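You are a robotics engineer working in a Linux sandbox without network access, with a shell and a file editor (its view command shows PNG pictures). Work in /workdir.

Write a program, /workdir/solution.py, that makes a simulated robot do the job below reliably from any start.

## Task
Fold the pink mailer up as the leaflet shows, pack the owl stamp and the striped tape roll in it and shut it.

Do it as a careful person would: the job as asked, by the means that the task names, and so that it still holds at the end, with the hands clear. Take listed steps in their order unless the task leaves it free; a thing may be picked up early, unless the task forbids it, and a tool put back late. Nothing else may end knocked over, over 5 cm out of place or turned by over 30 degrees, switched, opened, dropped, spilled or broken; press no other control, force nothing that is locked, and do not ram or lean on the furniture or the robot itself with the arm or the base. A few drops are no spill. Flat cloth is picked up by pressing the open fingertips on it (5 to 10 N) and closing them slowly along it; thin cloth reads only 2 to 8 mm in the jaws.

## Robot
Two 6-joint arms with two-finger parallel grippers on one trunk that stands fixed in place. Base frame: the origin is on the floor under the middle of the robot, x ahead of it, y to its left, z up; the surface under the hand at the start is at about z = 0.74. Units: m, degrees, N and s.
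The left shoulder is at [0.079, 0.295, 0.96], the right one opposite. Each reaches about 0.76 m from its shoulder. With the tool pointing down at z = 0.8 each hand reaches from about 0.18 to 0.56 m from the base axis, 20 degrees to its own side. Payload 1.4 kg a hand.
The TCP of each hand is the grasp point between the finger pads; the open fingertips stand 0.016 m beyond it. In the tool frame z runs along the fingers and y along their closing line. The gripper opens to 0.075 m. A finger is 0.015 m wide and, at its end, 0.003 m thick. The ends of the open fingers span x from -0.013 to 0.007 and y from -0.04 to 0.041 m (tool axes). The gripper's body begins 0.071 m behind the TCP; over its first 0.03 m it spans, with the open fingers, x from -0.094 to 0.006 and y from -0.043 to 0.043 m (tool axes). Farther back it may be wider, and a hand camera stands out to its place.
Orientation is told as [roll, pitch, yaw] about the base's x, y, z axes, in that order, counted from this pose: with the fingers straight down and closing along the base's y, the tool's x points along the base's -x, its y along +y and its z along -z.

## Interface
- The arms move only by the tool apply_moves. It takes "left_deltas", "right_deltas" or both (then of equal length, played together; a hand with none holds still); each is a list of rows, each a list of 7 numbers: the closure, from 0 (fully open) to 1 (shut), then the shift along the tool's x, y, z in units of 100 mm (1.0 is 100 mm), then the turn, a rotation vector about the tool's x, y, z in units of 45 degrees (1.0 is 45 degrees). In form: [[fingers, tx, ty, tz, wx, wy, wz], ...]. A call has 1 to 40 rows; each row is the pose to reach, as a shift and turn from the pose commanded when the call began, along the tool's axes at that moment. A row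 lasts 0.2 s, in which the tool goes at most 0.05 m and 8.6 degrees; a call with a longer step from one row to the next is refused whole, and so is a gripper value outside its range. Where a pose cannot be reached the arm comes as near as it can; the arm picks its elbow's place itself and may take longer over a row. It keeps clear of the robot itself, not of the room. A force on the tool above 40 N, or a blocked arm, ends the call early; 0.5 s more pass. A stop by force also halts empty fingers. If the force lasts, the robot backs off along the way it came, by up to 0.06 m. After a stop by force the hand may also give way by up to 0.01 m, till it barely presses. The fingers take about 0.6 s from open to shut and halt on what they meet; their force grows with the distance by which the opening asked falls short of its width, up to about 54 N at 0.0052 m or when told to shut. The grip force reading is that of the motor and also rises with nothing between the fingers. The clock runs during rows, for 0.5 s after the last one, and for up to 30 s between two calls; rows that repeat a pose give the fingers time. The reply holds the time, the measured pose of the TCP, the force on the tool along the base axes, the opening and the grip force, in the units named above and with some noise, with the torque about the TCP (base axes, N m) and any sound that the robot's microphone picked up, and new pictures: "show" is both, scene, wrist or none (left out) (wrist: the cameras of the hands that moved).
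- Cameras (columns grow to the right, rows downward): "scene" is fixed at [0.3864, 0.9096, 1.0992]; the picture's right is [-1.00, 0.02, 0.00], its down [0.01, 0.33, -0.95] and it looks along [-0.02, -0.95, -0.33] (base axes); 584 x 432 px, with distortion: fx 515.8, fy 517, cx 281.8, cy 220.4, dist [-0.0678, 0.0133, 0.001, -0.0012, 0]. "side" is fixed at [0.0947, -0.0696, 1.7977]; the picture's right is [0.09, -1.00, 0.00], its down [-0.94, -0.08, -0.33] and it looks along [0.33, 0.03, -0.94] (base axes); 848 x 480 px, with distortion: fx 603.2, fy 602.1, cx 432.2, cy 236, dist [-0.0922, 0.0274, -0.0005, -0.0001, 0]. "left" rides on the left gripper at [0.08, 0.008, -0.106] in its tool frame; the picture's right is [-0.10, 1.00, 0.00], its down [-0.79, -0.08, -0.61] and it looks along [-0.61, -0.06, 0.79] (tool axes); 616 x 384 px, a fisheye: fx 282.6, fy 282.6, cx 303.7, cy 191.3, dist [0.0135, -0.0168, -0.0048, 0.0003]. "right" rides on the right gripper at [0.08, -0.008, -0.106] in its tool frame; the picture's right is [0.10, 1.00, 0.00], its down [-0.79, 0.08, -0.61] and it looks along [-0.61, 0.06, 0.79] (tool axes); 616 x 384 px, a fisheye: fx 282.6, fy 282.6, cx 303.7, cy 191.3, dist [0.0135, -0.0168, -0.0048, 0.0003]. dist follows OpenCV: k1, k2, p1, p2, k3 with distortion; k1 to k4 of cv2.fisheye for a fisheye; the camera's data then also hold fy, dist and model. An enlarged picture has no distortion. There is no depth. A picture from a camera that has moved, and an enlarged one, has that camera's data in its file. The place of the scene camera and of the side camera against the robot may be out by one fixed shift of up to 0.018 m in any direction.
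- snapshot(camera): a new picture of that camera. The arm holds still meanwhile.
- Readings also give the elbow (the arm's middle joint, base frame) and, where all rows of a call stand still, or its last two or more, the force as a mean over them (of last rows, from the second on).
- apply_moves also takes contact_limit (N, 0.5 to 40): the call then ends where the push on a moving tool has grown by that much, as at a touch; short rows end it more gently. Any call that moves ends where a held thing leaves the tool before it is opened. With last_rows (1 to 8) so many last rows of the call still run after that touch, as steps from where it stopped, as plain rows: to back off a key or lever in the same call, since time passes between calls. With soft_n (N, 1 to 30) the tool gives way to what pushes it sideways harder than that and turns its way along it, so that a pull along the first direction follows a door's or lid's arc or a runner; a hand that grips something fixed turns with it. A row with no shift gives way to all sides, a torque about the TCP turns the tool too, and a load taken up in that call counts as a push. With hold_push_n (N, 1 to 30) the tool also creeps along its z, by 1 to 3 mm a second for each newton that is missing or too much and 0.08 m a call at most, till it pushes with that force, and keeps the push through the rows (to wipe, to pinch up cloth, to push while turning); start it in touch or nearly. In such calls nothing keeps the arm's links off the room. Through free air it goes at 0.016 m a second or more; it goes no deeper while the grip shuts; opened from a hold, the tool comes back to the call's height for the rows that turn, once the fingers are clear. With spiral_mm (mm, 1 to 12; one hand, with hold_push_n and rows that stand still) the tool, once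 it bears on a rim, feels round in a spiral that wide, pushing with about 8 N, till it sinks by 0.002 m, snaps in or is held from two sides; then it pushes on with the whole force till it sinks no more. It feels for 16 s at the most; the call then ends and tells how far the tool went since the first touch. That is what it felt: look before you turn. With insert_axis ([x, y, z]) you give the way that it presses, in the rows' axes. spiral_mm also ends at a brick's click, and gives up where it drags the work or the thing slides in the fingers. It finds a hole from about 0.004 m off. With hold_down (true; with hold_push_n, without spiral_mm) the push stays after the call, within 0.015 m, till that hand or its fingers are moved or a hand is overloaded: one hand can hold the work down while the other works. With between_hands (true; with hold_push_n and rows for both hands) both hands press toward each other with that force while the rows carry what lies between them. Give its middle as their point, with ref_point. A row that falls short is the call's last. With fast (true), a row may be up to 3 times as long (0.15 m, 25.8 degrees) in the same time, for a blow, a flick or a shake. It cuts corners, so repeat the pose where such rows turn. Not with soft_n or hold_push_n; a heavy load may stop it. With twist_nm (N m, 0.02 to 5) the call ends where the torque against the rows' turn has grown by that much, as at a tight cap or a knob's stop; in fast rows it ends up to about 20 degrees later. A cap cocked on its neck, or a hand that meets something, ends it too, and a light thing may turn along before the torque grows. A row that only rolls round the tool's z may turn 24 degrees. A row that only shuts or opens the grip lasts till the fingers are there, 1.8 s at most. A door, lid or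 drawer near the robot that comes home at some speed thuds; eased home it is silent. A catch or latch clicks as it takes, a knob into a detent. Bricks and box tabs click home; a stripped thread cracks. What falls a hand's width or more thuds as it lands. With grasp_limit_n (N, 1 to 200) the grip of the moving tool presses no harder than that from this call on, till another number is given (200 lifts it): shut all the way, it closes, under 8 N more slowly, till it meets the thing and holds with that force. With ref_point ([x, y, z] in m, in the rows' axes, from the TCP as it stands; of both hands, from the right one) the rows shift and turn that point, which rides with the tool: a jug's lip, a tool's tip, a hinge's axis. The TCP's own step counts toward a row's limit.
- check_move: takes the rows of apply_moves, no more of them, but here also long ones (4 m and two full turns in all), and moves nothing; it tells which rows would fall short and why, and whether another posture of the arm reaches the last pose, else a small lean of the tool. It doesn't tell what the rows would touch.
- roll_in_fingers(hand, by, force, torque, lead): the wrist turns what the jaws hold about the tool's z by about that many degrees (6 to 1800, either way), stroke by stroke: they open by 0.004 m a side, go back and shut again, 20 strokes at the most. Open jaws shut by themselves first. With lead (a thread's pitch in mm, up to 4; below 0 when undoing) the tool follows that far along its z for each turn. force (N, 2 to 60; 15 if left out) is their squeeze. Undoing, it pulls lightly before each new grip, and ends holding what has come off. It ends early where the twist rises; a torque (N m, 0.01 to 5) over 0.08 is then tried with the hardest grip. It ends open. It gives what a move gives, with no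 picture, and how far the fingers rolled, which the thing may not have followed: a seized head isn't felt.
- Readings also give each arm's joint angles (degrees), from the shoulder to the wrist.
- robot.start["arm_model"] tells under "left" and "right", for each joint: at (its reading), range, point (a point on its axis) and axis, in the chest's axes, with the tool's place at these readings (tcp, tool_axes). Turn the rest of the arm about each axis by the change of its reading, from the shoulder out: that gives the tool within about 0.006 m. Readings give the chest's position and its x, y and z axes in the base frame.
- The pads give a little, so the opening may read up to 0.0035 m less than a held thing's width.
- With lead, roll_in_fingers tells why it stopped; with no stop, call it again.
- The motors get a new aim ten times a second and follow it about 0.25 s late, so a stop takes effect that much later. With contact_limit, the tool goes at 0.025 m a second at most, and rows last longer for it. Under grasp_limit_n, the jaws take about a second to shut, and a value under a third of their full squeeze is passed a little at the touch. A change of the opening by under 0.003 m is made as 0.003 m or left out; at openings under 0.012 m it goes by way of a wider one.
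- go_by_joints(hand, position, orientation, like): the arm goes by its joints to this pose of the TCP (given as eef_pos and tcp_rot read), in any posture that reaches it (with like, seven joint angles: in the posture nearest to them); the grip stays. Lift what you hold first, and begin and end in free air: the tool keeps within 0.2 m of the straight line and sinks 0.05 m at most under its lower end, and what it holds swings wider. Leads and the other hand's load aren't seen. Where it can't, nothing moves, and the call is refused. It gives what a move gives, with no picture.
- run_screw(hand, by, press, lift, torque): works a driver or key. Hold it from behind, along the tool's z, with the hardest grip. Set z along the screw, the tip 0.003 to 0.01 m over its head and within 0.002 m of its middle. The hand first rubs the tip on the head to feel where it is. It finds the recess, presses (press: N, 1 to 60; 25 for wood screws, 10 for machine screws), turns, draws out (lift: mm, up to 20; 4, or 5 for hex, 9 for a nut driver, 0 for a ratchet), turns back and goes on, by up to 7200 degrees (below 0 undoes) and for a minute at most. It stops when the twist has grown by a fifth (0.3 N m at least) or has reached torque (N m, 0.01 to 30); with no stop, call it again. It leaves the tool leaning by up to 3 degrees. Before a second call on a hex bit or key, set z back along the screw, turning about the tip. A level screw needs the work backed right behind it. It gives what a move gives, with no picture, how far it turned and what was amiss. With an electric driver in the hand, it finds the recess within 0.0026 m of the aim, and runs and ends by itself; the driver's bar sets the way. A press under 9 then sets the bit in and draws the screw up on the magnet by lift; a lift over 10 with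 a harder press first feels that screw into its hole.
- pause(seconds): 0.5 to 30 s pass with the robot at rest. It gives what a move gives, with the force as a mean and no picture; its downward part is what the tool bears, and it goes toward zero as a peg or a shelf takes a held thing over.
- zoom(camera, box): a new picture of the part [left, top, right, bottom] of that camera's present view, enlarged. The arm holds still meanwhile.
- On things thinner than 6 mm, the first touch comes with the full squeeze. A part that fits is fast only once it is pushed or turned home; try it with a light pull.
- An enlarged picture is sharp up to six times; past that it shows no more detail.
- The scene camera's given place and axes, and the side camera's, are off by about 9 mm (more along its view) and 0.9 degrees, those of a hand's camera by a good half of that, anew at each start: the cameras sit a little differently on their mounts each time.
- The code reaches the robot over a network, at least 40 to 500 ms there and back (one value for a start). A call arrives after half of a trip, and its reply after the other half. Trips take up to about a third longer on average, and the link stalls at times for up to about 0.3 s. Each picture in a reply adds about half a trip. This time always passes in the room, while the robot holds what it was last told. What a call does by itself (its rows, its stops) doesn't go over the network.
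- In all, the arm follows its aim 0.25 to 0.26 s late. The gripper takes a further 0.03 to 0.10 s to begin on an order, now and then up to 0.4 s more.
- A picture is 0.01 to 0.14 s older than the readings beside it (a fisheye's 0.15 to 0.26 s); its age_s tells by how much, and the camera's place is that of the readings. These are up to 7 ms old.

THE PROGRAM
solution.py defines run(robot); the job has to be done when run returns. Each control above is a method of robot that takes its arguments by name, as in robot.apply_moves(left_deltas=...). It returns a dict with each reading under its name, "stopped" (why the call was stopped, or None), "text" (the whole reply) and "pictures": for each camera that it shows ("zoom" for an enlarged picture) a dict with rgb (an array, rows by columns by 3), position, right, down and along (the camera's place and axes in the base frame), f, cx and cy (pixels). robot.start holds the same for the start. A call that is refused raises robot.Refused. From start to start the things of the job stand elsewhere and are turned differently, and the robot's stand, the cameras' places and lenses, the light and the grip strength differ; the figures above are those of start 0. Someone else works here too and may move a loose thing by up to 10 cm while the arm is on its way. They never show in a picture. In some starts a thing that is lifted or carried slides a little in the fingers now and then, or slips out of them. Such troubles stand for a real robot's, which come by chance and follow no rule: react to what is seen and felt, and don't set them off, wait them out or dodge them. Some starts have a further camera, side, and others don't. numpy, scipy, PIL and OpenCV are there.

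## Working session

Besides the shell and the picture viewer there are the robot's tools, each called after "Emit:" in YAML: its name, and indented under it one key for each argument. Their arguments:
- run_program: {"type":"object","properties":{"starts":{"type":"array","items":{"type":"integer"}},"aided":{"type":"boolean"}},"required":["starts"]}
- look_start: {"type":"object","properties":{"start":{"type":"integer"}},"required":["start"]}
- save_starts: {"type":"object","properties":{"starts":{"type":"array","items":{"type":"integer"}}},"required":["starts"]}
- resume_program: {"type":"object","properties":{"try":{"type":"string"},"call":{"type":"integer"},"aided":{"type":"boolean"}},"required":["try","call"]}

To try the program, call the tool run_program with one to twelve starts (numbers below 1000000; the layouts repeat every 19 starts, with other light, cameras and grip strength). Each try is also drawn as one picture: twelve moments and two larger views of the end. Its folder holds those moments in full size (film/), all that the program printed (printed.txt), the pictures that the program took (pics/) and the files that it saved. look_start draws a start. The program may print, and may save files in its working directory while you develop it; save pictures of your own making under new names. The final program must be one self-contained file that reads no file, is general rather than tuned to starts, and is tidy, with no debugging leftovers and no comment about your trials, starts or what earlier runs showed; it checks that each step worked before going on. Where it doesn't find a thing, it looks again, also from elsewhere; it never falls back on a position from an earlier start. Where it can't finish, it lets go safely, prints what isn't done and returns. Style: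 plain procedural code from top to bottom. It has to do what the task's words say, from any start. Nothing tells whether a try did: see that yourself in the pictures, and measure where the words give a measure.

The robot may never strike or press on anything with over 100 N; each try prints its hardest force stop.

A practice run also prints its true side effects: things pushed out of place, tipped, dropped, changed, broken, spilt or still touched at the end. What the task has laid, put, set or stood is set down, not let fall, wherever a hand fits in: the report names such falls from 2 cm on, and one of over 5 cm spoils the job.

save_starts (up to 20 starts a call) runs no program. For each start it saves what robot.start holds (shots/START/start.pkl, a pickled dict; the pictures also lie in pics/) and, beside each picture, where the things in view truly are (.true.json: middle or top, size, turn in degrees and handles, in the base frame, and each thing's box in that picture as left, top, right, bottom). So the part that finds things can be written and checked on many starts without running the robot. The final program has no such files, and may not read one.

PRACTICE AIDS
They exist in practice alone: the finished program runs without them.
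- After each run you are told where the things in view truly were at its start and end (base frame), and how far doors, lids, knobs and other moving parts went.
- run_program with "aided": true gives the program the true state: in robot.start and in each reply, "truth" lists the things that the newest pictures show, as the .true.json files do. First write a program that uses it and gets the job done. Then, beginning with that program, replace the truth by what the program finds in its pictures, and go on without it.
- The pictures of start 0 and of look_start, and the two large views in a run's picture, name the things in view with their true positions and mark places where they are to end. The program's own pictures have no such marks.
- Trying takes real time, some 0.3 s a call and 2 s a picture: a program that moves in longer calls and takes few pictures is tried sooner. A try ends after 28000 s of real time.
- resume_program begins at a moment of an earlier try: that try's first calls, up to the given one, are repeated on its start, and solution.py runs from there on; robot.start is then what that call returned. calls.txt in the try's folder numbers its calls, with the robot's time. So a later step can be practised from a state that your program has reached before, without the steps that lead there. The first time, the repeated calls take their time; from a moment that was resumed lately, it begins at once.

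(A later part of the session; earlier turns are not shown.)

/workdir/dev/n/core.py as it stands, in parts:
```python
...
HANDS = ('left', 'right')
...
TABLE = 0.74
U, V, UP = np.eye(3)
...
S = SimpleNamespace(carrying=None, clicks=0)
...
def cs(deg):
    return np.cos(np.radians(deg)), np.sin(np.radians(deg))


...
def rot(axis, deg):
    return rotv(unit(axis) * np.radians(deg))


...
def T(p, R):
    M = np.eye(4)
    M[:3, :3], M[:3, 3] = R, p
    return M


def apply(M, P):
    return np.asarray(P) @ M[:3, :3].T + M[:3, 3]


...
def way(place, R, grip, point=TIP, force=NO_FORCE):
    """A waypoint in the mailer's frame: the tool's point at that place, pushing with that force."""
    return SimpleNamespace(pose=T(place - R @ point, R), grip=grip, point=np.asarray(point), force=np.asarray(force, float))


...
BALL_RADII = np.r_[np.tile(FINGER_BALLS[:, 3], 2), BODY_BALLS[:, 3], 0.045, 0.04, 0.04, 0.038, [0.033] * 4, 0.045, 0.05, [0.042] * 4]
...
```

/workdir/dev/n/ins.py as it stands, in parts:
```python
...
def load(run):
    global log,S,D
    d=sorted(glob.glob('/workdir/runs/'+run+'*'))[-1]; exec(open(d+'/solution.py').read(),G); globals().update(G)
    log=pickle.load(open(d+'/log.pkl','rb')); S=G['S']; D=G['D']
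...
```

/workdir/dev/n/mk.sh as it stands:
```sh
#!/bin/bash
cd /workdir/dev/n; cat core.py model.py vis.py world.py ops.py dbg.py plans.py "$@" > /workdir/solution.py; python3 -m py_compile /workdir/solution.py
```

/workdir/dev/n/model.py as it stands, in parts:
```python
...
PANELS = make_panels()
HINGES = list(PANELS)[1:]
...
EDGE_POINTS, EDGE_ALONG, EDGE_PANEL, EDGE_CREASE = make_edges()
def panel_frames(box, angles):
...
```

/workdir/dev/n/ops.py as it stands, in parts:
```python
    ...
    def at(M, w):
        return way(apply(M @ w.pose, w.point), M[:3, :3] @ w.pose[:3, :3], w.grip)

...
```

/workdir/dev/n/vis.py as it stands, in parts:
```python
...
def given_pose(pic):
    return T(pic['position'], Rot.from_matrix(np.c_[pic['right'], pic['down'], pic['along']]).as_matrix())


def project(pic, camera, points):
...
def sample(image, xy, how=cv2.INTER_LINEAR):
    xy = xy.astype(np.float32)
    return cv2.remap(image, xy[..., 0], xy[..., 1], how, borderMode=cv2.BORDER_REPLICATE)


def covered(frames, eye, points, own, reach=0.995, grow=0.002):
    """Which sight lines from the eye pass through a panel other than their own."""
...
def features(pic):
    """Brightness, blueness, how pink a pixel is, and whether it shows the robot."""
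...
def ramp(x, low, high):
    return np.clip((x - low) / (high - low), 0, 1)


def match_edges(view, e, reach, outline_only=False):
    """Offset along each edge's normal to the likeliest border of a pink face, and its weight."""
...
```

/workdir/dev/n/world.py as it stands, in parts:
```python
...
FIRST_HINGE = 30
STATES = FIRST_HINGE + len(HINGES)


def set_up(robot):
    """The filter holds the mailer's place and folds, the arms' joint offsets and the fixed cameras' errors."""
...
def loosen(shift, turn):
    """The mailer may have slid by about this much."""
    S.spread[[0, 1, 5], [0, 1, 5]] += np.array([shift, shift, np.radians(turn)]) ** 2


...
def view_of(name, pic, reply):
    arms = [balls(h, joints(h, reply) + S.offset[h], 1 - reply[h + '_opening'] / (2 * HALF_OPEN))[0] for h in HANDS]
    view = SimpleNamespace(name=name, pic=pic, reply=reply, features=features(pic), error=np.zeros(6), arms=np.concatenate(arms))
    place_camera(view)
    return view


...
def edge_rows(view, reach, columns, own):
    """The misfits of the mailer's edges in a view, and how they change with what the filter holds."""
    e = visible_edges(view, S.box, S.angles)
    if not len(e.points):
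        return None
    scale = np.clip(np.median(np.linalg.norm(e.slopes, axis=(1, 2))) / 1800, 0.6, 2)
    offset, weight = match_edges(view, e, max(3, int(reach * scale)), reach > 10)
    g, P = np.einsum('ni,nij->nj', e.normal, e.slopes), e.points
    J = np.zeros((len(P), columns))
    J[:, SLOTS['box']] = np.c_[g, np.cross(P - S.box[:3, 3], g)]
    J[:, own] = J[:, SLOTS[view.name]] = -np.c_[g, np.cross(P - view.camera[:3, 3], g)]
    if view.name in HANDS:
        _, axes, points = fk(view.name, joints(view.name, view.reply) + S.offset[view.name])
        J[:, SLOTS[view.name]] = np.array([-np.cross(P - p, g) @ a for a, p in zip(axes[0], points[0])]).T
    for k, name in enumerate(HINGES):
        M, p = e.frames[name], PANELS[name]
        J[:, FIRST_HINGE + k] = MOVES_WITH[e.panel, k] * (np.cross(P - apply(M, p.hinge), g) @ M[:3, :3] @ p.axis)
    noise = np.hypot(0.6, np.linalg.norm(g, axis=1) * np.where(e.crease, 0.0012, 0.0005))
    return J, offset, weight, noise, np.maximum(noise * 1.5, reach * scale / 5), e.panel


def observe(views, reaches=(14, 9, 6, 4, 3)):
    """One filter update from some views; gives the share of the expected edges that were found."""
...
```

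View /workdir/m.png

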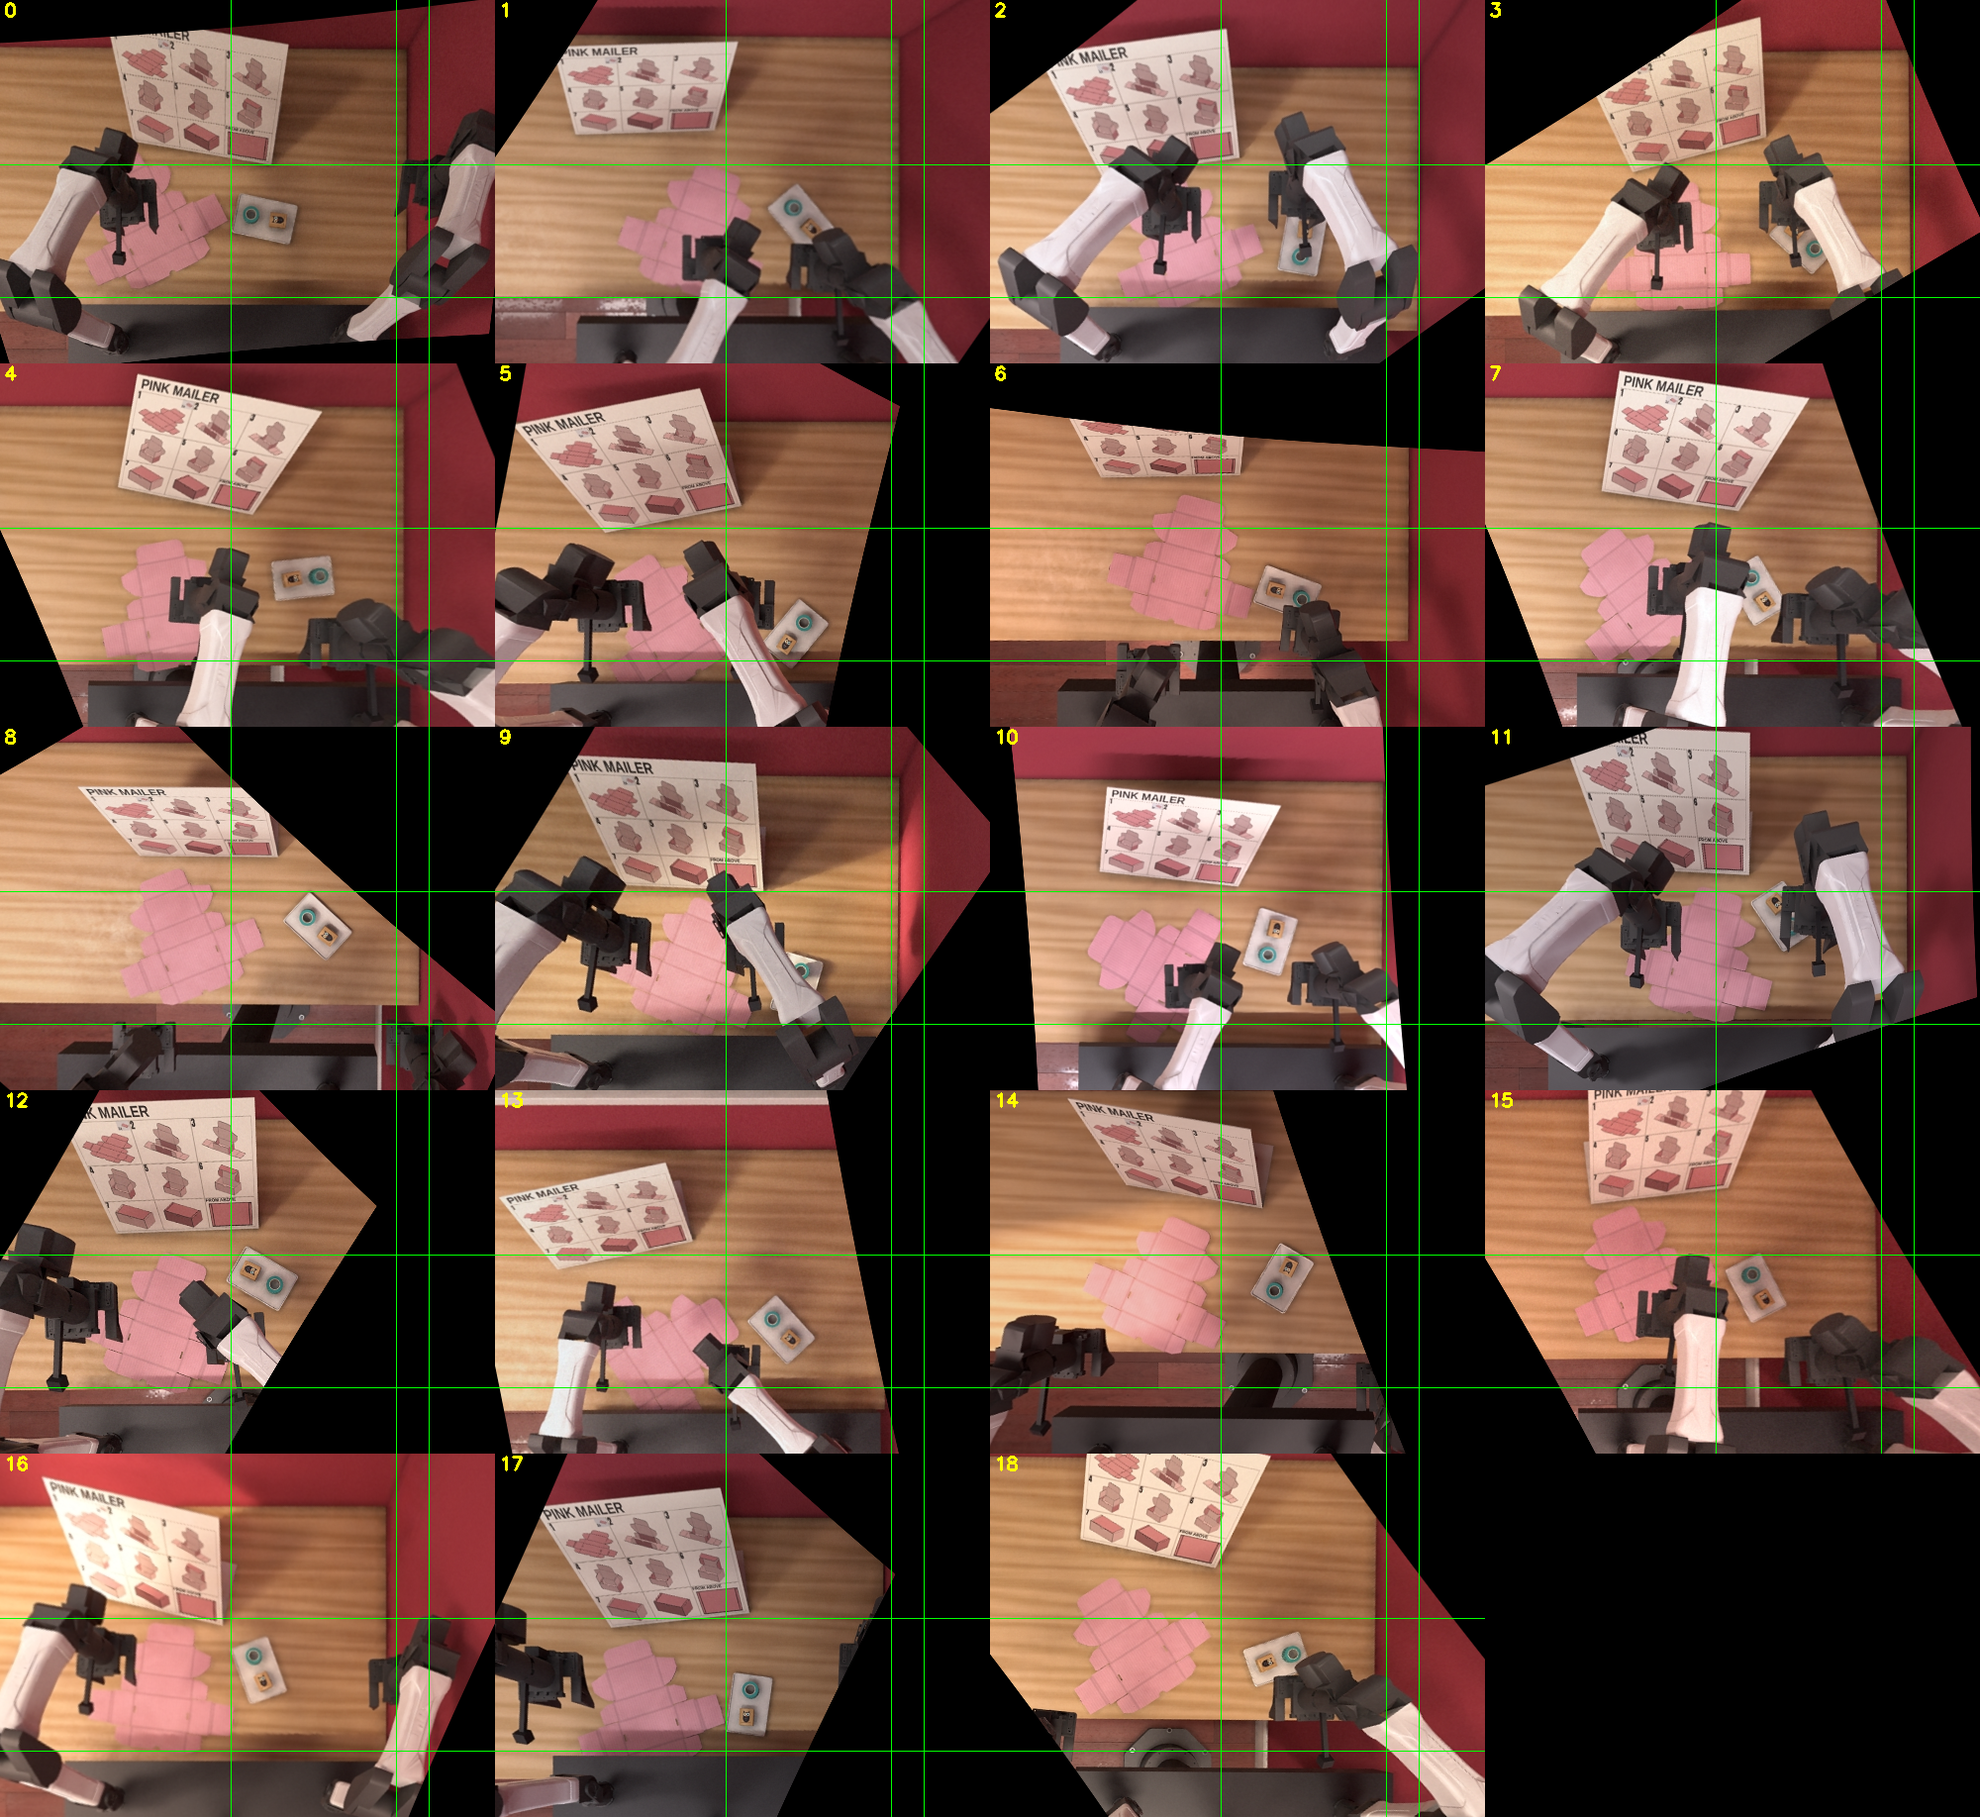

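```bash
cd /workdir/dev/n; cat > col.py <<'E'
import sys,pickle,cv2,glob,json,numpy as np
for f in('core','model','vis'): exec(open('/workdir/dev/n/%s.py'%f).read())
np.set_printoptions(precision=2,suppress=True,linewidth=200)
def truth(s):
    tr={}
    for f in glob.glob('/workdir/shots/%d/pics/*.true.json'%s):
        for t in json.load(open(f))['things']: tr[t['name']]=t
    return tr
ALL=[*range(19),*range(1019,1038)]
if __name__=='__main__':
  rows={}
  for s in ALL:
    st=pickle.load(open('/workdir/shots/%d/start.pkl'%s,'rb')); tr=truth(s); t=tr['pink mailer']; B=T([*t['centre'][:2],.74],rot(UP,t['yaw']))
    if s<19: print(s,np.array(st['pictures']['scene']['position']),st['pictures']['scene']['rgb'].shape,round(st['pictures']['scene']['f']),st['pictures']['left']['rgb'].shape,st['pictures']['left'].get('model'),round(st['pictures']['left']['f']),np.array(st['right_eef_pos']),np.array(st['chest position']), 'order tray' in tr)
    for cam in('scene','side'):
        pic=st['pictures'][cam]; im=cv2.GaussianBlur(pic['rgb'].astype(np.float32),(0,0),.7); L=np.log(im+6); C=np.dstack([L[...,0]-L[...,1],L[...,2]-L[...,1],L[...,1]])
        def get(P): return sample(C,project(pic,given_pose(pic),P)[None])[0]
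        wood=C[(C[...,1]<-0.25)&(C[...,0]>0.1)&(C[...,0]<0.6)&(C[...,2]>4.3)]; w=np.median(wood,0)
        p=get(apply(B,np.concatenate([PANELS[k].dots for k in('base','lid','back wall')]))); p=p[(p[:,2]>4.3)&(p[:,0]>0.2)]
        rows.setdefault('wood',[]).append(w); rows.setdefault('woodlo',[]).append(np.percentile(wood,5,0)-w); rows.setdefault('woodhi',[]).append(np.percentile(wood,95,0)-w)
        if len(p)>100: rows.setdefault('pink',[]).append(np.median(p,0)-w)
        if 'order tray' in tr and cam=='side':
            t=tr['order tray']; M=T(t['centre'],rot(UP,t['yaw'])); q=get(apply(M,[(a,b,0) for a in(-.045,.045) for b in np.linspace(-.07,.07,9)])); q=q[(q[:,2]>4.5)&(q[:,1]-w[1]>.15)]
            if len(q)>8: rows.setdefault('tray',[]).append(np.median(q,0)-w)
        for k,m in(('wall',(C[...,0]>0.85)),('teal',C[...,0]<-0.2)):
            if m.sum()>20: rows.setdefault(k,[]).append(np.median(C[m],0)-w)
        if cam=='side':
            q=get([(-.15,y,0) for y in np.linspace(-.4,.6,30)]); q=q[(q[:,0]>0.35)&(q[:,0]<.85)]
            if len(q)>8: rows.setdefault('floor',[]).append(np.median(q,0)-w)
  for k,v in rows.items(): print(k,len(v),*np.percentile(v,[0,10,50,90,100],0).T)
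  print(tr['order tray'],tr['owl stamp'],tr['striped tape roll'])
E
python3 col.py
```

```text
0 [0.39 0.91 1.1 ] (432, 584, 3) 516 (384, 616, 3) fisheye 283 [ 0.38 -0.45  0.95] [-0.   -0.    0.96] False
1 [0.14 0.85 1.22] (432, 584, 3) 553 (384, 616, 3) fisheye 283 [ 0.31 -0.13  0.97] [0.   0.   0.96] False
2 [0.56 0.78 1.15] (432, 584, 3) 538 (384, 616, 3) fisheye 283 [ 0.35 -0.17  0.95] [-0.   -0.    0.96] True
3 [0.47 0.8  1.22] (432, 584, 3) 549 (384, 616, 3) fisheye 283 [ 0.36 -0.16  0.95] [ 0.   -0.    0.96] True
4 [0.31 1.21 1.24] (432, 584, 3) 560 (384, 616, 3) fisheye 283 [ 0.26 -0.09  1.02] [-0.   -0.    0.96] False
5 [0.5  0.87 1.05] (432, 584, 3) 540 (384, 616, 3) fisheye 283 [ 0.31 -0.13  1.  ] [ 0.   -0.    0.96] True
6 [0.14 0.77 1.2 ] (432, 584, 3) 498 (384, 616, 3) fisheye 283 [ 0.34 -0.2   0.95] [0.   0.   0.96] True
7 [0.03 0.83 1.13] (432, 584, 3) 489 (384, 616, 3) fisheye 283 [ 0.27 -0.05  1.  ] [ 0.   -0.    0.96] True
8 [0.23 0.79 1.05] (432, 584, 3) 500 (384, 616, 3) fisheye 283 [ 0.25 -0.48  0.95] [0.   0.   0.96] False
9 [0.   0.77 1.1 ] (432, 584, 3) 518 (384, 616, 3) fisheye 283 [ 0.31 -0.12  0.95] [-0.   -0.    0.96] True
10 [0.22 0.85 1.16] (432, 584, 3) 518 (384, 616, 3) fisheye 283 [ 0.31 -0.13  0.98] [-0.   -0.    0.96] True
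11 [0.18 0.78 1.14] (432, 584, 3) 560 (384, 616, 3) fisheye 283 [ 0.32 -0.23  0.99] [-0.    0.    0.96] False
12 [0.04 0.82 1.17] (432, 584, 3) 560 (384, 616, 3) fisheye 283 [ 0.27 -0.04  0.95] [-0.    0.    0.96] False
13 [-0.13  0.8   1.11] (432, 584, 3) 478 (384, 616, 3) fisheye 283 [ 0.27 -0.03  0.95] [ 0.   -0.    0.96] True
14 [0.48 0.9  1.08] (432, 584, 3) 493 (384, 616, 3) fisheye 283 [ 0.28 -0.43  0.97] [-0.   -0.    0.96] False
15 [-0.39  1.31  1.52] (432, 584, 3) 560 (384, 616, 3) fisheye 283 [ 0.27 -0.06  1.  ] [-0.    0.    0.96] False
16 [0.21 0.88 1.13] (432, 584, 3) 501 (384, 616, 3) fisheye 283 [ 0.29 -0.41  0.99] [-0.   -0.    0.96] False
17 [0.54 0.87 1.13] (432, 584, 3) 551 (384, 616, 3) fisheye 283 [ 0.31 -0.38  0.95] [-0.   -0.    0.96] False
18 [0.27 0.97 1.06] (432, 584, 3) 540 (384, 616, 3) fisheye 283 [ 0.32 -0.09  0.95] [ 0.   -0.    0.96] True
wood 76 [0.25 0.28 0.31 0.35 0.41] [-0.39 -0.36 -0.32 -0.29 -0.27] [4.65 4.71 4.94 5.08 5.18]
woodlo 76 [-0.18 -0.1  -0.05 -0.03 -0.02] [-0.09 -0.06 -0.05 -0.05 -0.03] [-0.53 -0.48 -0.4  -0.31 -0.2 ]
woodhi 76 [0.04 0.07 0.09 0.1  0.12] [0.02 0.03 0.04 0.06 0.09] [0.11 0.14 0.2  0.4  0.51]
pink 76 [-0.07  0.03  0.08  0.11  0.11] [0.28 0.33 0.35 0.36 0.39] [-0.09 -0.    0.09  0.29  0.4 ]
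wall 76 [0.62 0.65 0.68 0.7  0.71] [0.4  0.43 0.45 0.47 0.52] [-1.36 -1.15 -1.02 -0.82 -0.67]
teal 75 [-0.82 -0.76 -0.64 -0.6  -0.54] [0.23 0.24 0.25 0.27 0.29] [-0.73 -0.42 -0.17  0.13  0.21]
tray 15 [-0.25 -0.25 -0.19 -0.15 -0.14] [0.21 0.23 0.26 0.27 0.33] [-0.04  0.11  0.31  0.5   0.55]
floor 6 [0.1  0.11 0.13 0.17 0.19] [0.13 0.16 0.21 0.23 0.25] [-1.28 -0.98 -0.57 -0.46 -0.43]Traceback (most recent call last):
  File "/workdir/dev/n/col.py", line 31, in <module>
    print(tr['order tray'],tr['owl stamp'],tr['striped tape roll'])
          ~~^^^^^^^^^^^^^^
KeyError: 'order tray'
```

```bash
cd /workdir/dev/n; python3 - <<'E'
exec(open('col.py').read().split("if __name__")[0])
ims=[]
for s in ALL:
    st=pickle.load(open('/workdir/shots/%d/start.pkl'%s,'rb')); tr=truth(s)
    if s not in (2,3,6,9,10,1,11,17,1021,1022): continue
    t=tr['owl stamp']; M=T(np.array(t['centre'])+[0,0,.0095],rot(UP,t['yaw']))
    g=np.arange(-.1,.1,.0005); P=apply(M,np.stack([*np.meshgrid(g,-g),np.zeros((400,400))],-1).reshape(-1,3))
    pic=st['pictures']['right']; at=project(pic,given_pose(pic),P).reshape(400,400,2).astype(np.float32)
    im=cv2.remap(pic['rgb'][...,::-1].copy(),at[...,0],at[...,1],cv2.INTER_CUBIC); cv2.putText(im,str(s),(4,16),0,.6,(0,255,255),2); ims.append(im)
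    if s==2: print(tr['order tray'],t,tr['striped tape roll'])
cv2.imwrite('/workdir/m.png',np.vstack([np.hstack(ims[i:i+5]) for i in range(0,10,5)]))
E
```

```text
{'name': 'order tray', 'centre': [0.361, -0.229, 0.744], 'size': [0.12, 0.18, 0.008], 'yaw': 80.0, 'tilt': 0, 'foot_top_z': [0.74, 0.748], 'box': [43, 65, 146, 190]} {'name': 'owl stamp', 'centre': [0.4, -0.236, 0.753], 'size': [0.042, 0.05, 0.019], 'yaw': 85.0, 'tilt': 0, 'foot_top_z': [0.744, 0.763], 'box': [77, 147, 113, 182]} {'name': 'striped tape roll', 'centre': [0.32, -0.222, 0.753], 'size': [0.048, 0.048, 0.018], 'yaw': -100.0, 'tilt': 0, 'foot_top_z': [0.744, 0.762], 'box': [64, 96, 99, 138]}
```

View /workdir/m.png

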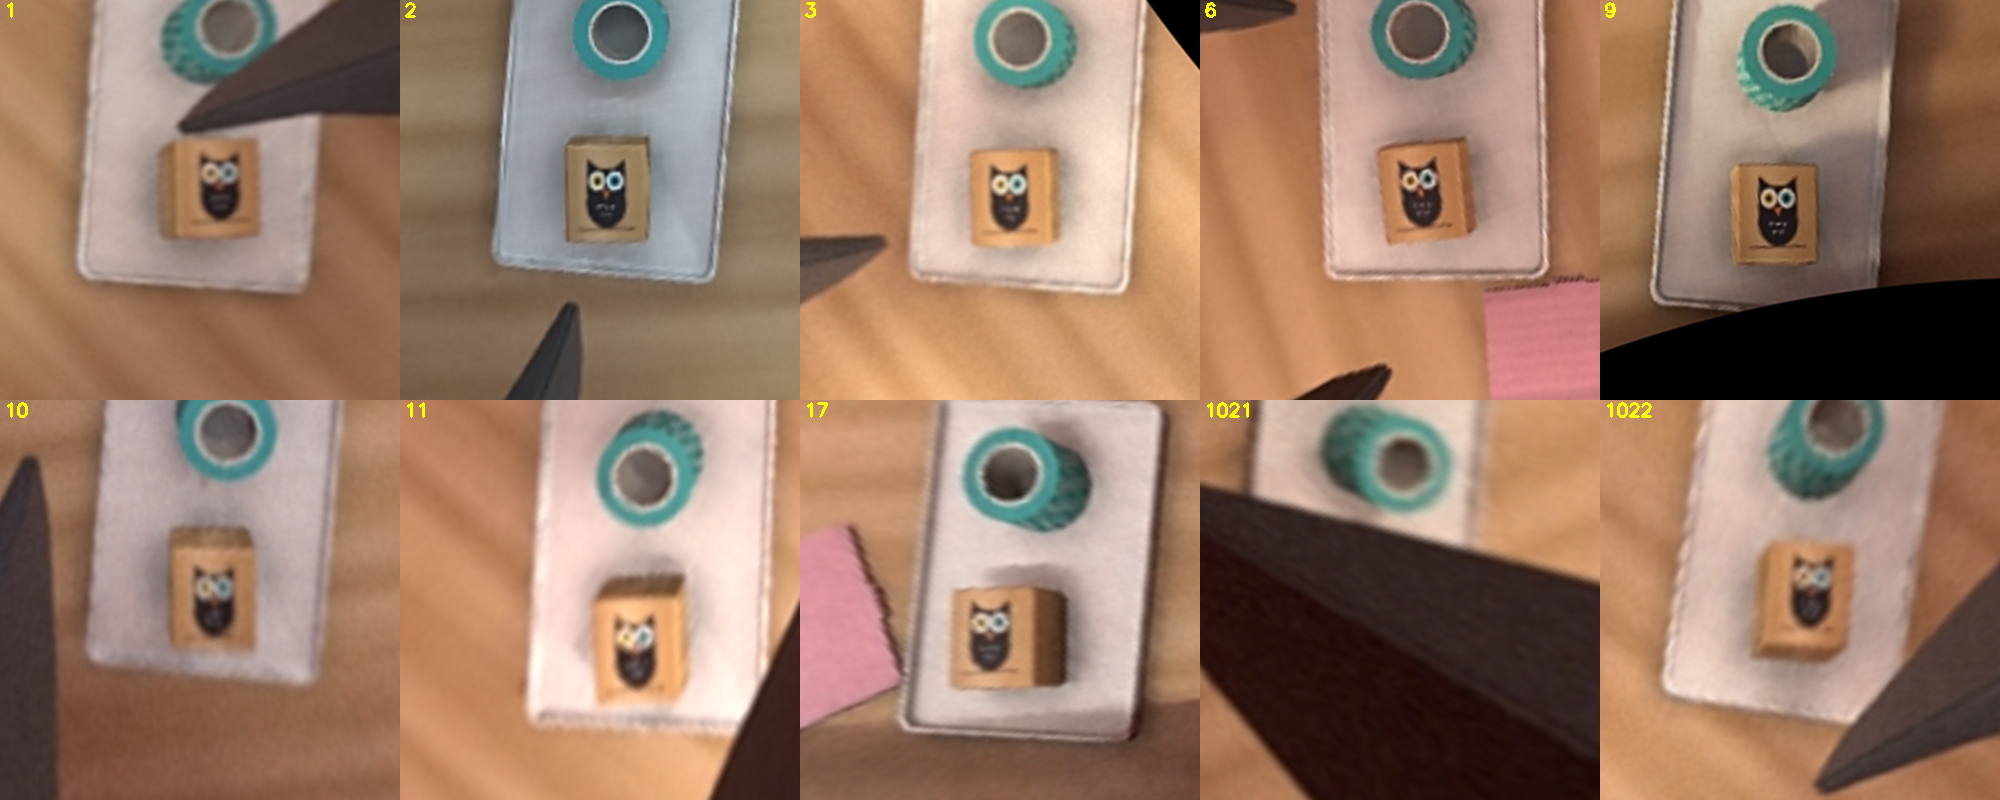

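```bash
cd /workdir/dev/n; cat > find.py <<'E'


# ---------------------------------------------------------------- finding things

def cue(view, colour):
    """A picture that is 1 where a colour shows, -1 where another does and 0 where the robot is in the way."""
    pic = view.pic
    logs = np.log(cv2.GaussianBlur(pic['rgb'].astype(np.float32), (0, 0), 0.8) + 6)
    tones = logs - logs[..., 1:2] * [1, 0, 1]
    wood = tones[(tones[..., 0] - tones[..., 2] > 0.4) & (tones[..., 0] + tones[..., 2] < 0.24) & (tones[..., 1] > 4.2)]
    red, light, blue = np.moveaxis(tones - np.median(np.r_[wood[::7], np.tile([0.31, 4.9, -0.32], (100, 1))], 0), 2, 0)
    share = {'pink': ramp(blue, 0.2, 0.3) * ramp(red, -0.14, -0.06) * ramp(red, 0.56, 0.44) * ramp(light, -1.4, -1.1),
             'white': ramp(blue, 0.08, 0.18) * ramp(red, -0.04, -0.12) * ramp(red, -0.5, -0.4) * ramp(light, -0.8, -0.5),
             'teal': ramp(red, -0.34, -0.5) * ramp(light, -1.4, -1.1),
             'wood': ramp(blue, 0.2, 0.08) * ramp(red, 0.35, 0.25) * ramp(light, -1.2, -0.8)}[colour]
    _, blobs = cv2.connectedComponents(view.features[..., 3].astype(np.uint8))
    hidden = (np.isin(blobs, np.r_[blobs[0], blobs[-1], blobs[:, 0], blobs[:, -1]]) & (blobs > 0)).astype(np.uint8)
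    ahead = (view.arms - view.camera[:3, 3]) @ view.camera[:3, 2]
    for at, radius, far in zip(project(pic, view.camera, view.arms), np.tile(BALL_RADII, 2), ahead):
        if far > radius + 0.1:
            cv2.circle(hidden, tuple(int(x) for x in at), int(pic['f'] * (radius + 0.008) / far), 1, -1)
    hidden[[0, -1]] = hidden[:, [0, -1]] = 1
    return ((2 * share - 1) * (1 - hidden)).astype(np.float32)


def flat_pose(x, y, yaw):
    return T([x, y, TABLE], rot(UP, yaw))


def flat_place(M):
    return np.array([*M[:2, 3], np.degrees(np.arctan2(M[1, 0], M[0, 0]))])


def shape_scores(views, cues, shape, places):
    """For each view and place, how well the shape's inner dots show its colour and its outer dots don't."""
    dots, (c, s) = np.r_[shape.inside, shape.outside], cs(places[:, 2:])
    points = np.stack([places[:, :1] + c * dots[:, 0] - s * dots[:, 1], places[:, 1:2] + s * dots[:, 0] + c * dots[:, 1], TABLE + dots[:, 2] + 0 * c], -1)
    weights = np.r_[[1 / len(shape.inside)] * len(shape.inside), [-1 / max(1, len(shape.outside))] * len(shape.outside)]
    return np.array([sample(image, project(view.pic, view.camera, points.reshape(-1, 3)).reshape(len(places), -1, 2)) @ weights
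                     for view, image in zip(views, cues)]) / np.abs(weights).sum()


def locate(views, shape, middle, span, count=1500):
    """The place (x, y, yaw) within a span where a shape shows best, and its score in each view."""
    dice, cues = np.random.default_rng(0), [cue(view, shape.colour) for view in views]
    places, spread = np.r_[[middle], middle + span * dice.uniform(-1, 1, (count, 3))], np.array(span) / count ** (1 / 3)
    for keep in (30, 20, 12, 8, 5, 4, 3, 1):
        scores = shape_scores(views, cues, shape, places)
        top = np.argsort(-scores.sum(0), kind='stable')[:keep]
        found = places[top[0]], scores[:, top[0]]
        places = np.r_[places[top], np.repeat(places[top], 300 // keep, 0) + spread * dice.normal(size=(300 // keep * keep, 3))]
        spread = spread * 0.7
    return found


def grid(xs, ys, zs):
    return np.array(list(product(xs, ys, zs)), float)


def border(half_x, half_y, z):
    t = np.linspace(-1, 1, 9)
    return np.r_[grid(t * half_x, (-half_y, half_y), [z]), grid((-half_x, half_x), t * half_y, [z])]


def ring(radius, z):
    return np.c_[radius * np.array(cs(np.arange(0, 360, 15))).T, np.full(24, z)]


def make_shapes():
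    face = grid(np.linspace(-0.018, 0.018, 13), np.linspace(-0.0225, 0.0225, 16), [0.023])
    owl = (np.hypot(face[:, 0], np.minimum(face[:, 1] + 0.006, 0)) < 0.0105) & (face[:, 1] < 0.0145)
    easel = T([0, 0, 0], rot(V, -LEAFLET[2]))
    shapes = {'owl stamp': ('wood', face[~owl], face[owl]),
              'tape roll': ('teal', np.r_[ring(0.0175, 0.022), ring(0.0225, 0.022)], np.r_[ring(0.013, 0.022), ring(0.007, 0.022)]),
              'tray': ('white', np.r_[border(0.055, 0.085, 0.007), border(0.042, 0.075, 0.004)], np.r_[border(0.068, 0.098, 0.002), border(0.08, 0.11, 0)]),
              'leaflet': ('white', *[apply(easel, np.concatenate([border(LEAFLET[0] / 2 + m, LEAFLET[1] / 2 + m, 0) for m in ms]) + LEAFLET[0] / 2 * U)
                                     for ms in ((-0.005, -0.015, -0.05), (0.008, 0.03))])}
    return {k: SimpleNamespace(colour=colour, inside=inside, outside=outside) for k, (colour, inside, outside) in shapes.items()}


def mailer_shape(without=()):
    """The mailer as it is folded now; what lies flat is ringed by bare table."""
    frames, inside, outside = panel_frames(np.eye(4), S.angles), [], []
    for name in PANELS:
        if name not in without:
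            inside.append(apply(frames[name], PANELS[name].dots[::17]))
    M = np.array(list(frames.values()))[EDGE_PANEL]
    rim = np.cross(EDGE_ALONG, UP)
    for by, dots in ((-0.004, inside), (0.008, outside)):
        P = np.einsum('nij,nj->ni', M[:, :3, :3], EDGE_POINTS + by * rim) + M[:, :3, 3]
        keep = (EDGE_CREASE == 0) & ~np.isin(EDGE_PANEL, [list(PANELS).index(k) for k in without])
        if by > 0:
            keep &= (P[:, 2] < 0.004) & ~covered(frames, np.array([0, 0, 5.]), P - 0.004 * UP, -1, 1)
        dots.append(P[keep][::6])
    return SimpleNamespace(colour='pink', inside=np.concatenate(inside), outside=outside[0] if len(outside[0]) > 20 else outside[0][:0])


LEAFLET = (0.297, 0.42, 62)
SHAPES = make_shapes()
E
cat > f1.py <<'E'
import time
exec(open('col.py').read().split("if __name__")[0])
for f in('world','find'): exec(open('/workdir/dev/n/%s.py'%f).read())
def start(s):
    st=pickle.load(open('/workdir/shots/%d/start.pkl'%s,'rb')); set_up(SimpleNamespace(start=st)); return {k:view_of(k,p,st) for k,p in st['pictures'].items()},truth(s)
def tp(t): return np.array([*t['centre'][:2],t['yaw']])
def err(p,t): e=p-tp(t); return np.round([e[0]*1000,e[1]*1000,(e[2]+180)%360-180]).astype(int)
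if __name__=='__main__':
  for s in ALL:
    v,tr=start(s); t0=time.time(); out=[]
    for cams in(['scene'],['scene','left','right'],list(v)):
        p,sc=locate([v[k] for k in cams],mailer_shape(),[.4,.1,0],[.3,.4,180],3000); out+=[err(p,tr['pink mailer']),sc]
    print(s,*out,'%.1f'%(time.time()-t0))
E
python3 f1.py
```

```text
0 [12  2 -1] [0.78] [14  1  0] [0.77 0.36 0.06] [11 -3  0] [0.76 0.02 0.39 0.68] 0.7
1 [14 -9  1] [0.74] [4 2 0] [0.67 0.27 0.68] [ 3 -1  0] [0.66 0.69 0.27 0.54] 0.6
2 [ -2 -50   1] [0.49] [-3  2  0] [0.21 0.68 0.76] [-3  1 -1] [0.21 0.75 0.68 0.31] 0.6
3 [-10 -21  -1] [0.88] [-10 -22  -1] [0.88 0.26 0.23] [-10 -23  -1] [0.88 0.23 0.26 0.38] 0.6
4 [-15  17   1] [0.92] [-13  13   1] [0.87 0.55 0.41] [-14  14   1] [0.89 0.41 0.53 0.29] 0.6
5 [ 5 14  1] [0.84] [-14   0   0] [0.33 0.56 0.8 ] [-15   0   1] [0.33 0.79 0.57 0.4 ] 0.6
6 [ 5 -8  0] [0.7] [-30   0   6] [0.24 0.44 0.56] [8 7 0] [0.49 0.16 0.24 0.87] 0.6
7 [  5 -17   0] [0.88] [5 2 2] [0.36 0.65 0.39] [  5 -13  -1] [0.81 0.2  0.35 0.56] 0.6
8 [18 -4 -1] [0.8] [ -1 -11  -1] [0.28 0.67 0.44] [14 -1  0] [0.68 0.35 0.32 0.76] 0.6
9 [-17   2   0] [0.72] [-15   1   0] [0.72 0.02 0.36] [-10   2   1] [0.65 0.34 0.04 0.31] 0.6
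10 [  6 -22   0] [0.93] [  7 -25   1] [0.88 0.38 0.24] [-4  0 -1] [0.34 0.7  0.25 0.55] 0.6
11 [-1 19 -1] [0.85] [-6 17  0] [0.79 0.31 0.32] [-2  9  0] [0.75 0.25 0.38 0.33] 0.6
12 [-7 17  1] [0.83] [ 5 -6 -3] [0.36 0.71 0.23] [-1 11  0] [0.74 0.19 0.3  0.55] 0.7
13 [ -1 -13   1] [0.6] [ -1 -12   1] [0.59 0.27 0.12] [  0 -11   1] [0.6  0.12 0.25 0.27] 0.7
14 [  1 -16   1] [0.84] [  1 -19   1] [0.83 0.23 0.36] [  2 -18   1] [0.83 0.37 0.22 0.62] 0.6
15 [-10 -10   0] [0.91] [-10 -12   0] [0.9 0.3 0.1] [-12 -11   0] [0.9  0.1  0.3  0.62] 0.6
16 [-3 26  1] [0.68] [23 33 -2] [0.31 0.25 0.62] [10 -8  1] [0.21 0.23 0.62 0.61] 0.6
17 [  9 -15   0] [0.94] [  7 -15  -1] [0.93 0.35 0.23] [8 0 0] [0.56 0.27 0.37 0.7 ] 0.6
18 [-14   9   0] [0.9] [-13  10   0] [0.9  0.08 0.44] [-8  7  1] [0.83 0.44 0.09 0.79] 0.7
1019 [  7 -21   0] [0.92] [  4 -19   0] [0.85 0.55 0.32] [  7 -16  -1] [0.83 0.33 0.55 0.09] 0.5
1020 [-7  7 -1] [0.76] [-11   9   1] [0.69 0.28 0.69] [-9  7  1] [0.73 0.61 0.29 0.58] 0.6
1021 [-12 -10   0] [0.84] [-11 -10   0] [0.81 0.41 0.37] [-4  5  1] [0.49 0.26 0.56 0.63] 0.6
1022 [-3 29  1] [0.77] [-2 28  1] [0.76 0.3  0.14] [-2 27  2] [0.75 0.14 0.31 0.3 ] 0.6
1023 [-17   8   1] [0.78] [-14  15  -1] [0.74 0.26 0.03] [ 6 -8  1] [0.26 0.07 0.55 0.66] 0.6
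1024 [-14  -1   0] [0.81] [-13  -1   0] [0.8  0.65 0.34] [-13  -2   0] [0.81 0.35 0.64 0.61] 0.6
1025 [15 -4 -1] [0.9] [14 -3 -1] [0.89 0.23 0.31] [14 -4  0] [0.85 0.34 0.21 0.71] 0.6
1026 [15 20  1] [0.76] [14 18  1] [0.74 0.22 0.08] [ 9 -5  0] [0.42 0.08 0.3  0.61] 0.6
1027 [ 34 -17   0] [0.92] [ 31 -17   0] [0.91 0.3  0.24] [ 32 -15   0] [0.92 0.23 0.28 0.28] 0.6
1028 [ 0 13  1] [0.81] [0 0 0] [0.42 0.63 0.57] [ 1 -2  0] [0.43 0.55 0.64 0.38] 0.6
1029 [14  9  0] [0.79] [ 4  1 -3] [0.5  0.62 0.3 ] [ 2  4 -3] [0.57 0.31 0.54 0.43] 0.6
1030 [19 25  0] [0.73] [15 21 -1] [0.7  0.34 0.25] [7 7 2] [0.36 0.39 0.36 0.45] 0.7
1031 [-5 19  1] [0.65] [-4 11  0] [0.64 0.36 0.41] [-4 10  0] [0.62 0.42 0.37 0.64] 0.7
1032 [ -5 -20   0] [0.82] [ -6 -18   0] [0.77 0.58 0.19] [ -1 -16   0] [0.74 0.17 0.53 0.89] 0.5
1033 [ 34 -13   0] [0.92] [ 32 -13   0] [0.92 0.21 0.17] [ 31 -13   1] [0.85 0.15 0.24 0.31] 0.5
1034 [ 4 13  0] [0.77] [-1 -4 -2] [0.41 0.3  0.35] [-1 -8 -2] [0.39 0.34 0.32 0.73] 0.5
1035 [ 32 -11  -2] [0.68] [ 33 -14  -1] [0.66 0.25 0.14] [ 6 -3  1] [0.21 0.15 0.57 0.43] 0.6
1036 [ 0 19  0] [0.93] [ 0 10  0] [0.78 0.22 0.56] [-1 11 -1] [0.77 0.56 0.23 0.4 ] 0.6
1037 [-3 21  1] [0.74] [-15  -3   4] [0.34 0.55 0.68] [-6 -1  1] [0.44 0.38 0.63 0.71] 0.6
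```

```bash
cd /workdir/dev/n; python3 - <<'E'
s=open('world.py').read()
s=s.replace("""    offset, weight = match_edges(view, e, max(3, int(reach * scale)), reach > 10)
""","""    if reach > ROUGH:
        seen = project(view.pic, S.box @ view.guess, e.points) if view.guess is not None else e.at
        offset, weight = np.sum((seen - e.at) * e.normal, 1), np.full(len(seen), 0.2 * (view.guess is not None))
    else:
        offset, weight = match_edges(view, e, max(3, int(reach * scale)), reach > 10)
""")
s=s.replace("error=np.zeros(6), arms=","error=np.zeros(6), guess=None, arms=")
s=s.replace("STATES = FIRST_HINGE + len(HINGES)\n","STATES = FIRST_HINGE + len(HINGES)\nROUGH = 50\n")
open('world.py','w').write(s)
E
cat >> find.py <<'E'


def find_mailer(views, span, count=1500, without=()):
    """Searches for the mailer round its last known place, in all views and then in each, and takes that into the filter."""
    shape = mailer_shape(without)
    place, _ = locate(views, shape, flat_place(S.box), span, count)
    S.box, top = flat_pose(*place), 0.
    for view in views:
        own, (score,) = locate([view], shape, place, (0.06, 0.06, 8), 600)
        view.guess = np.linalg.inv(flat_pose(*own)) @ view.camera if score > 0.4 else None
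        top = max(top, score)
    loosen(0.03, 6)
    return top, observe([view for view in views if view.guess is not None], (200, 100, 14, 9, 6, 4, 3))
E
cat > f2.py <<'E'
exec(open('f1.py').read().split("if __name__")[0])
for s in ALL:
    out=[]
    for cams in(['scene','left','right'],['scene','left','right','side']):
        v,tr=start(s); S.box=flat_pose(.4,.1,0); vs=[v[k] for k in cams]
        top,share=find_mailer(vs,(.3,.4,180),3000); out+=[err(flat_place(S.box),tr['pink mailer']),'%.2f %.2f'%(top,share),shape_scores(vs,[cue(x,'pink') for x in vs],mailer_shape(),flat_place(S.box)[None])[:,0],''.join(x.name[0] for x in vs if x.guess is not None)]
    print(s,*out,*[np.round(S.offset[h]).astype(int) for h in HANDS])
E
python3 f2.py
```

```text
Traceback (most recent call last):
  File "/workdir/dev/n/f2.py", line 1, in <module>
    exec(open('f1.py').read().split("if __name__")[0])
    ~~~~^^^^^^^^^^^^^^^^^^^^^^^^^^^^^^^^^^^^^^^^^^^^^^
  File "<string>", line 2
    exec(open('col.py').read().split("
                                     ^
SyntaxError: unterminated string literal (detected at line 2)
```

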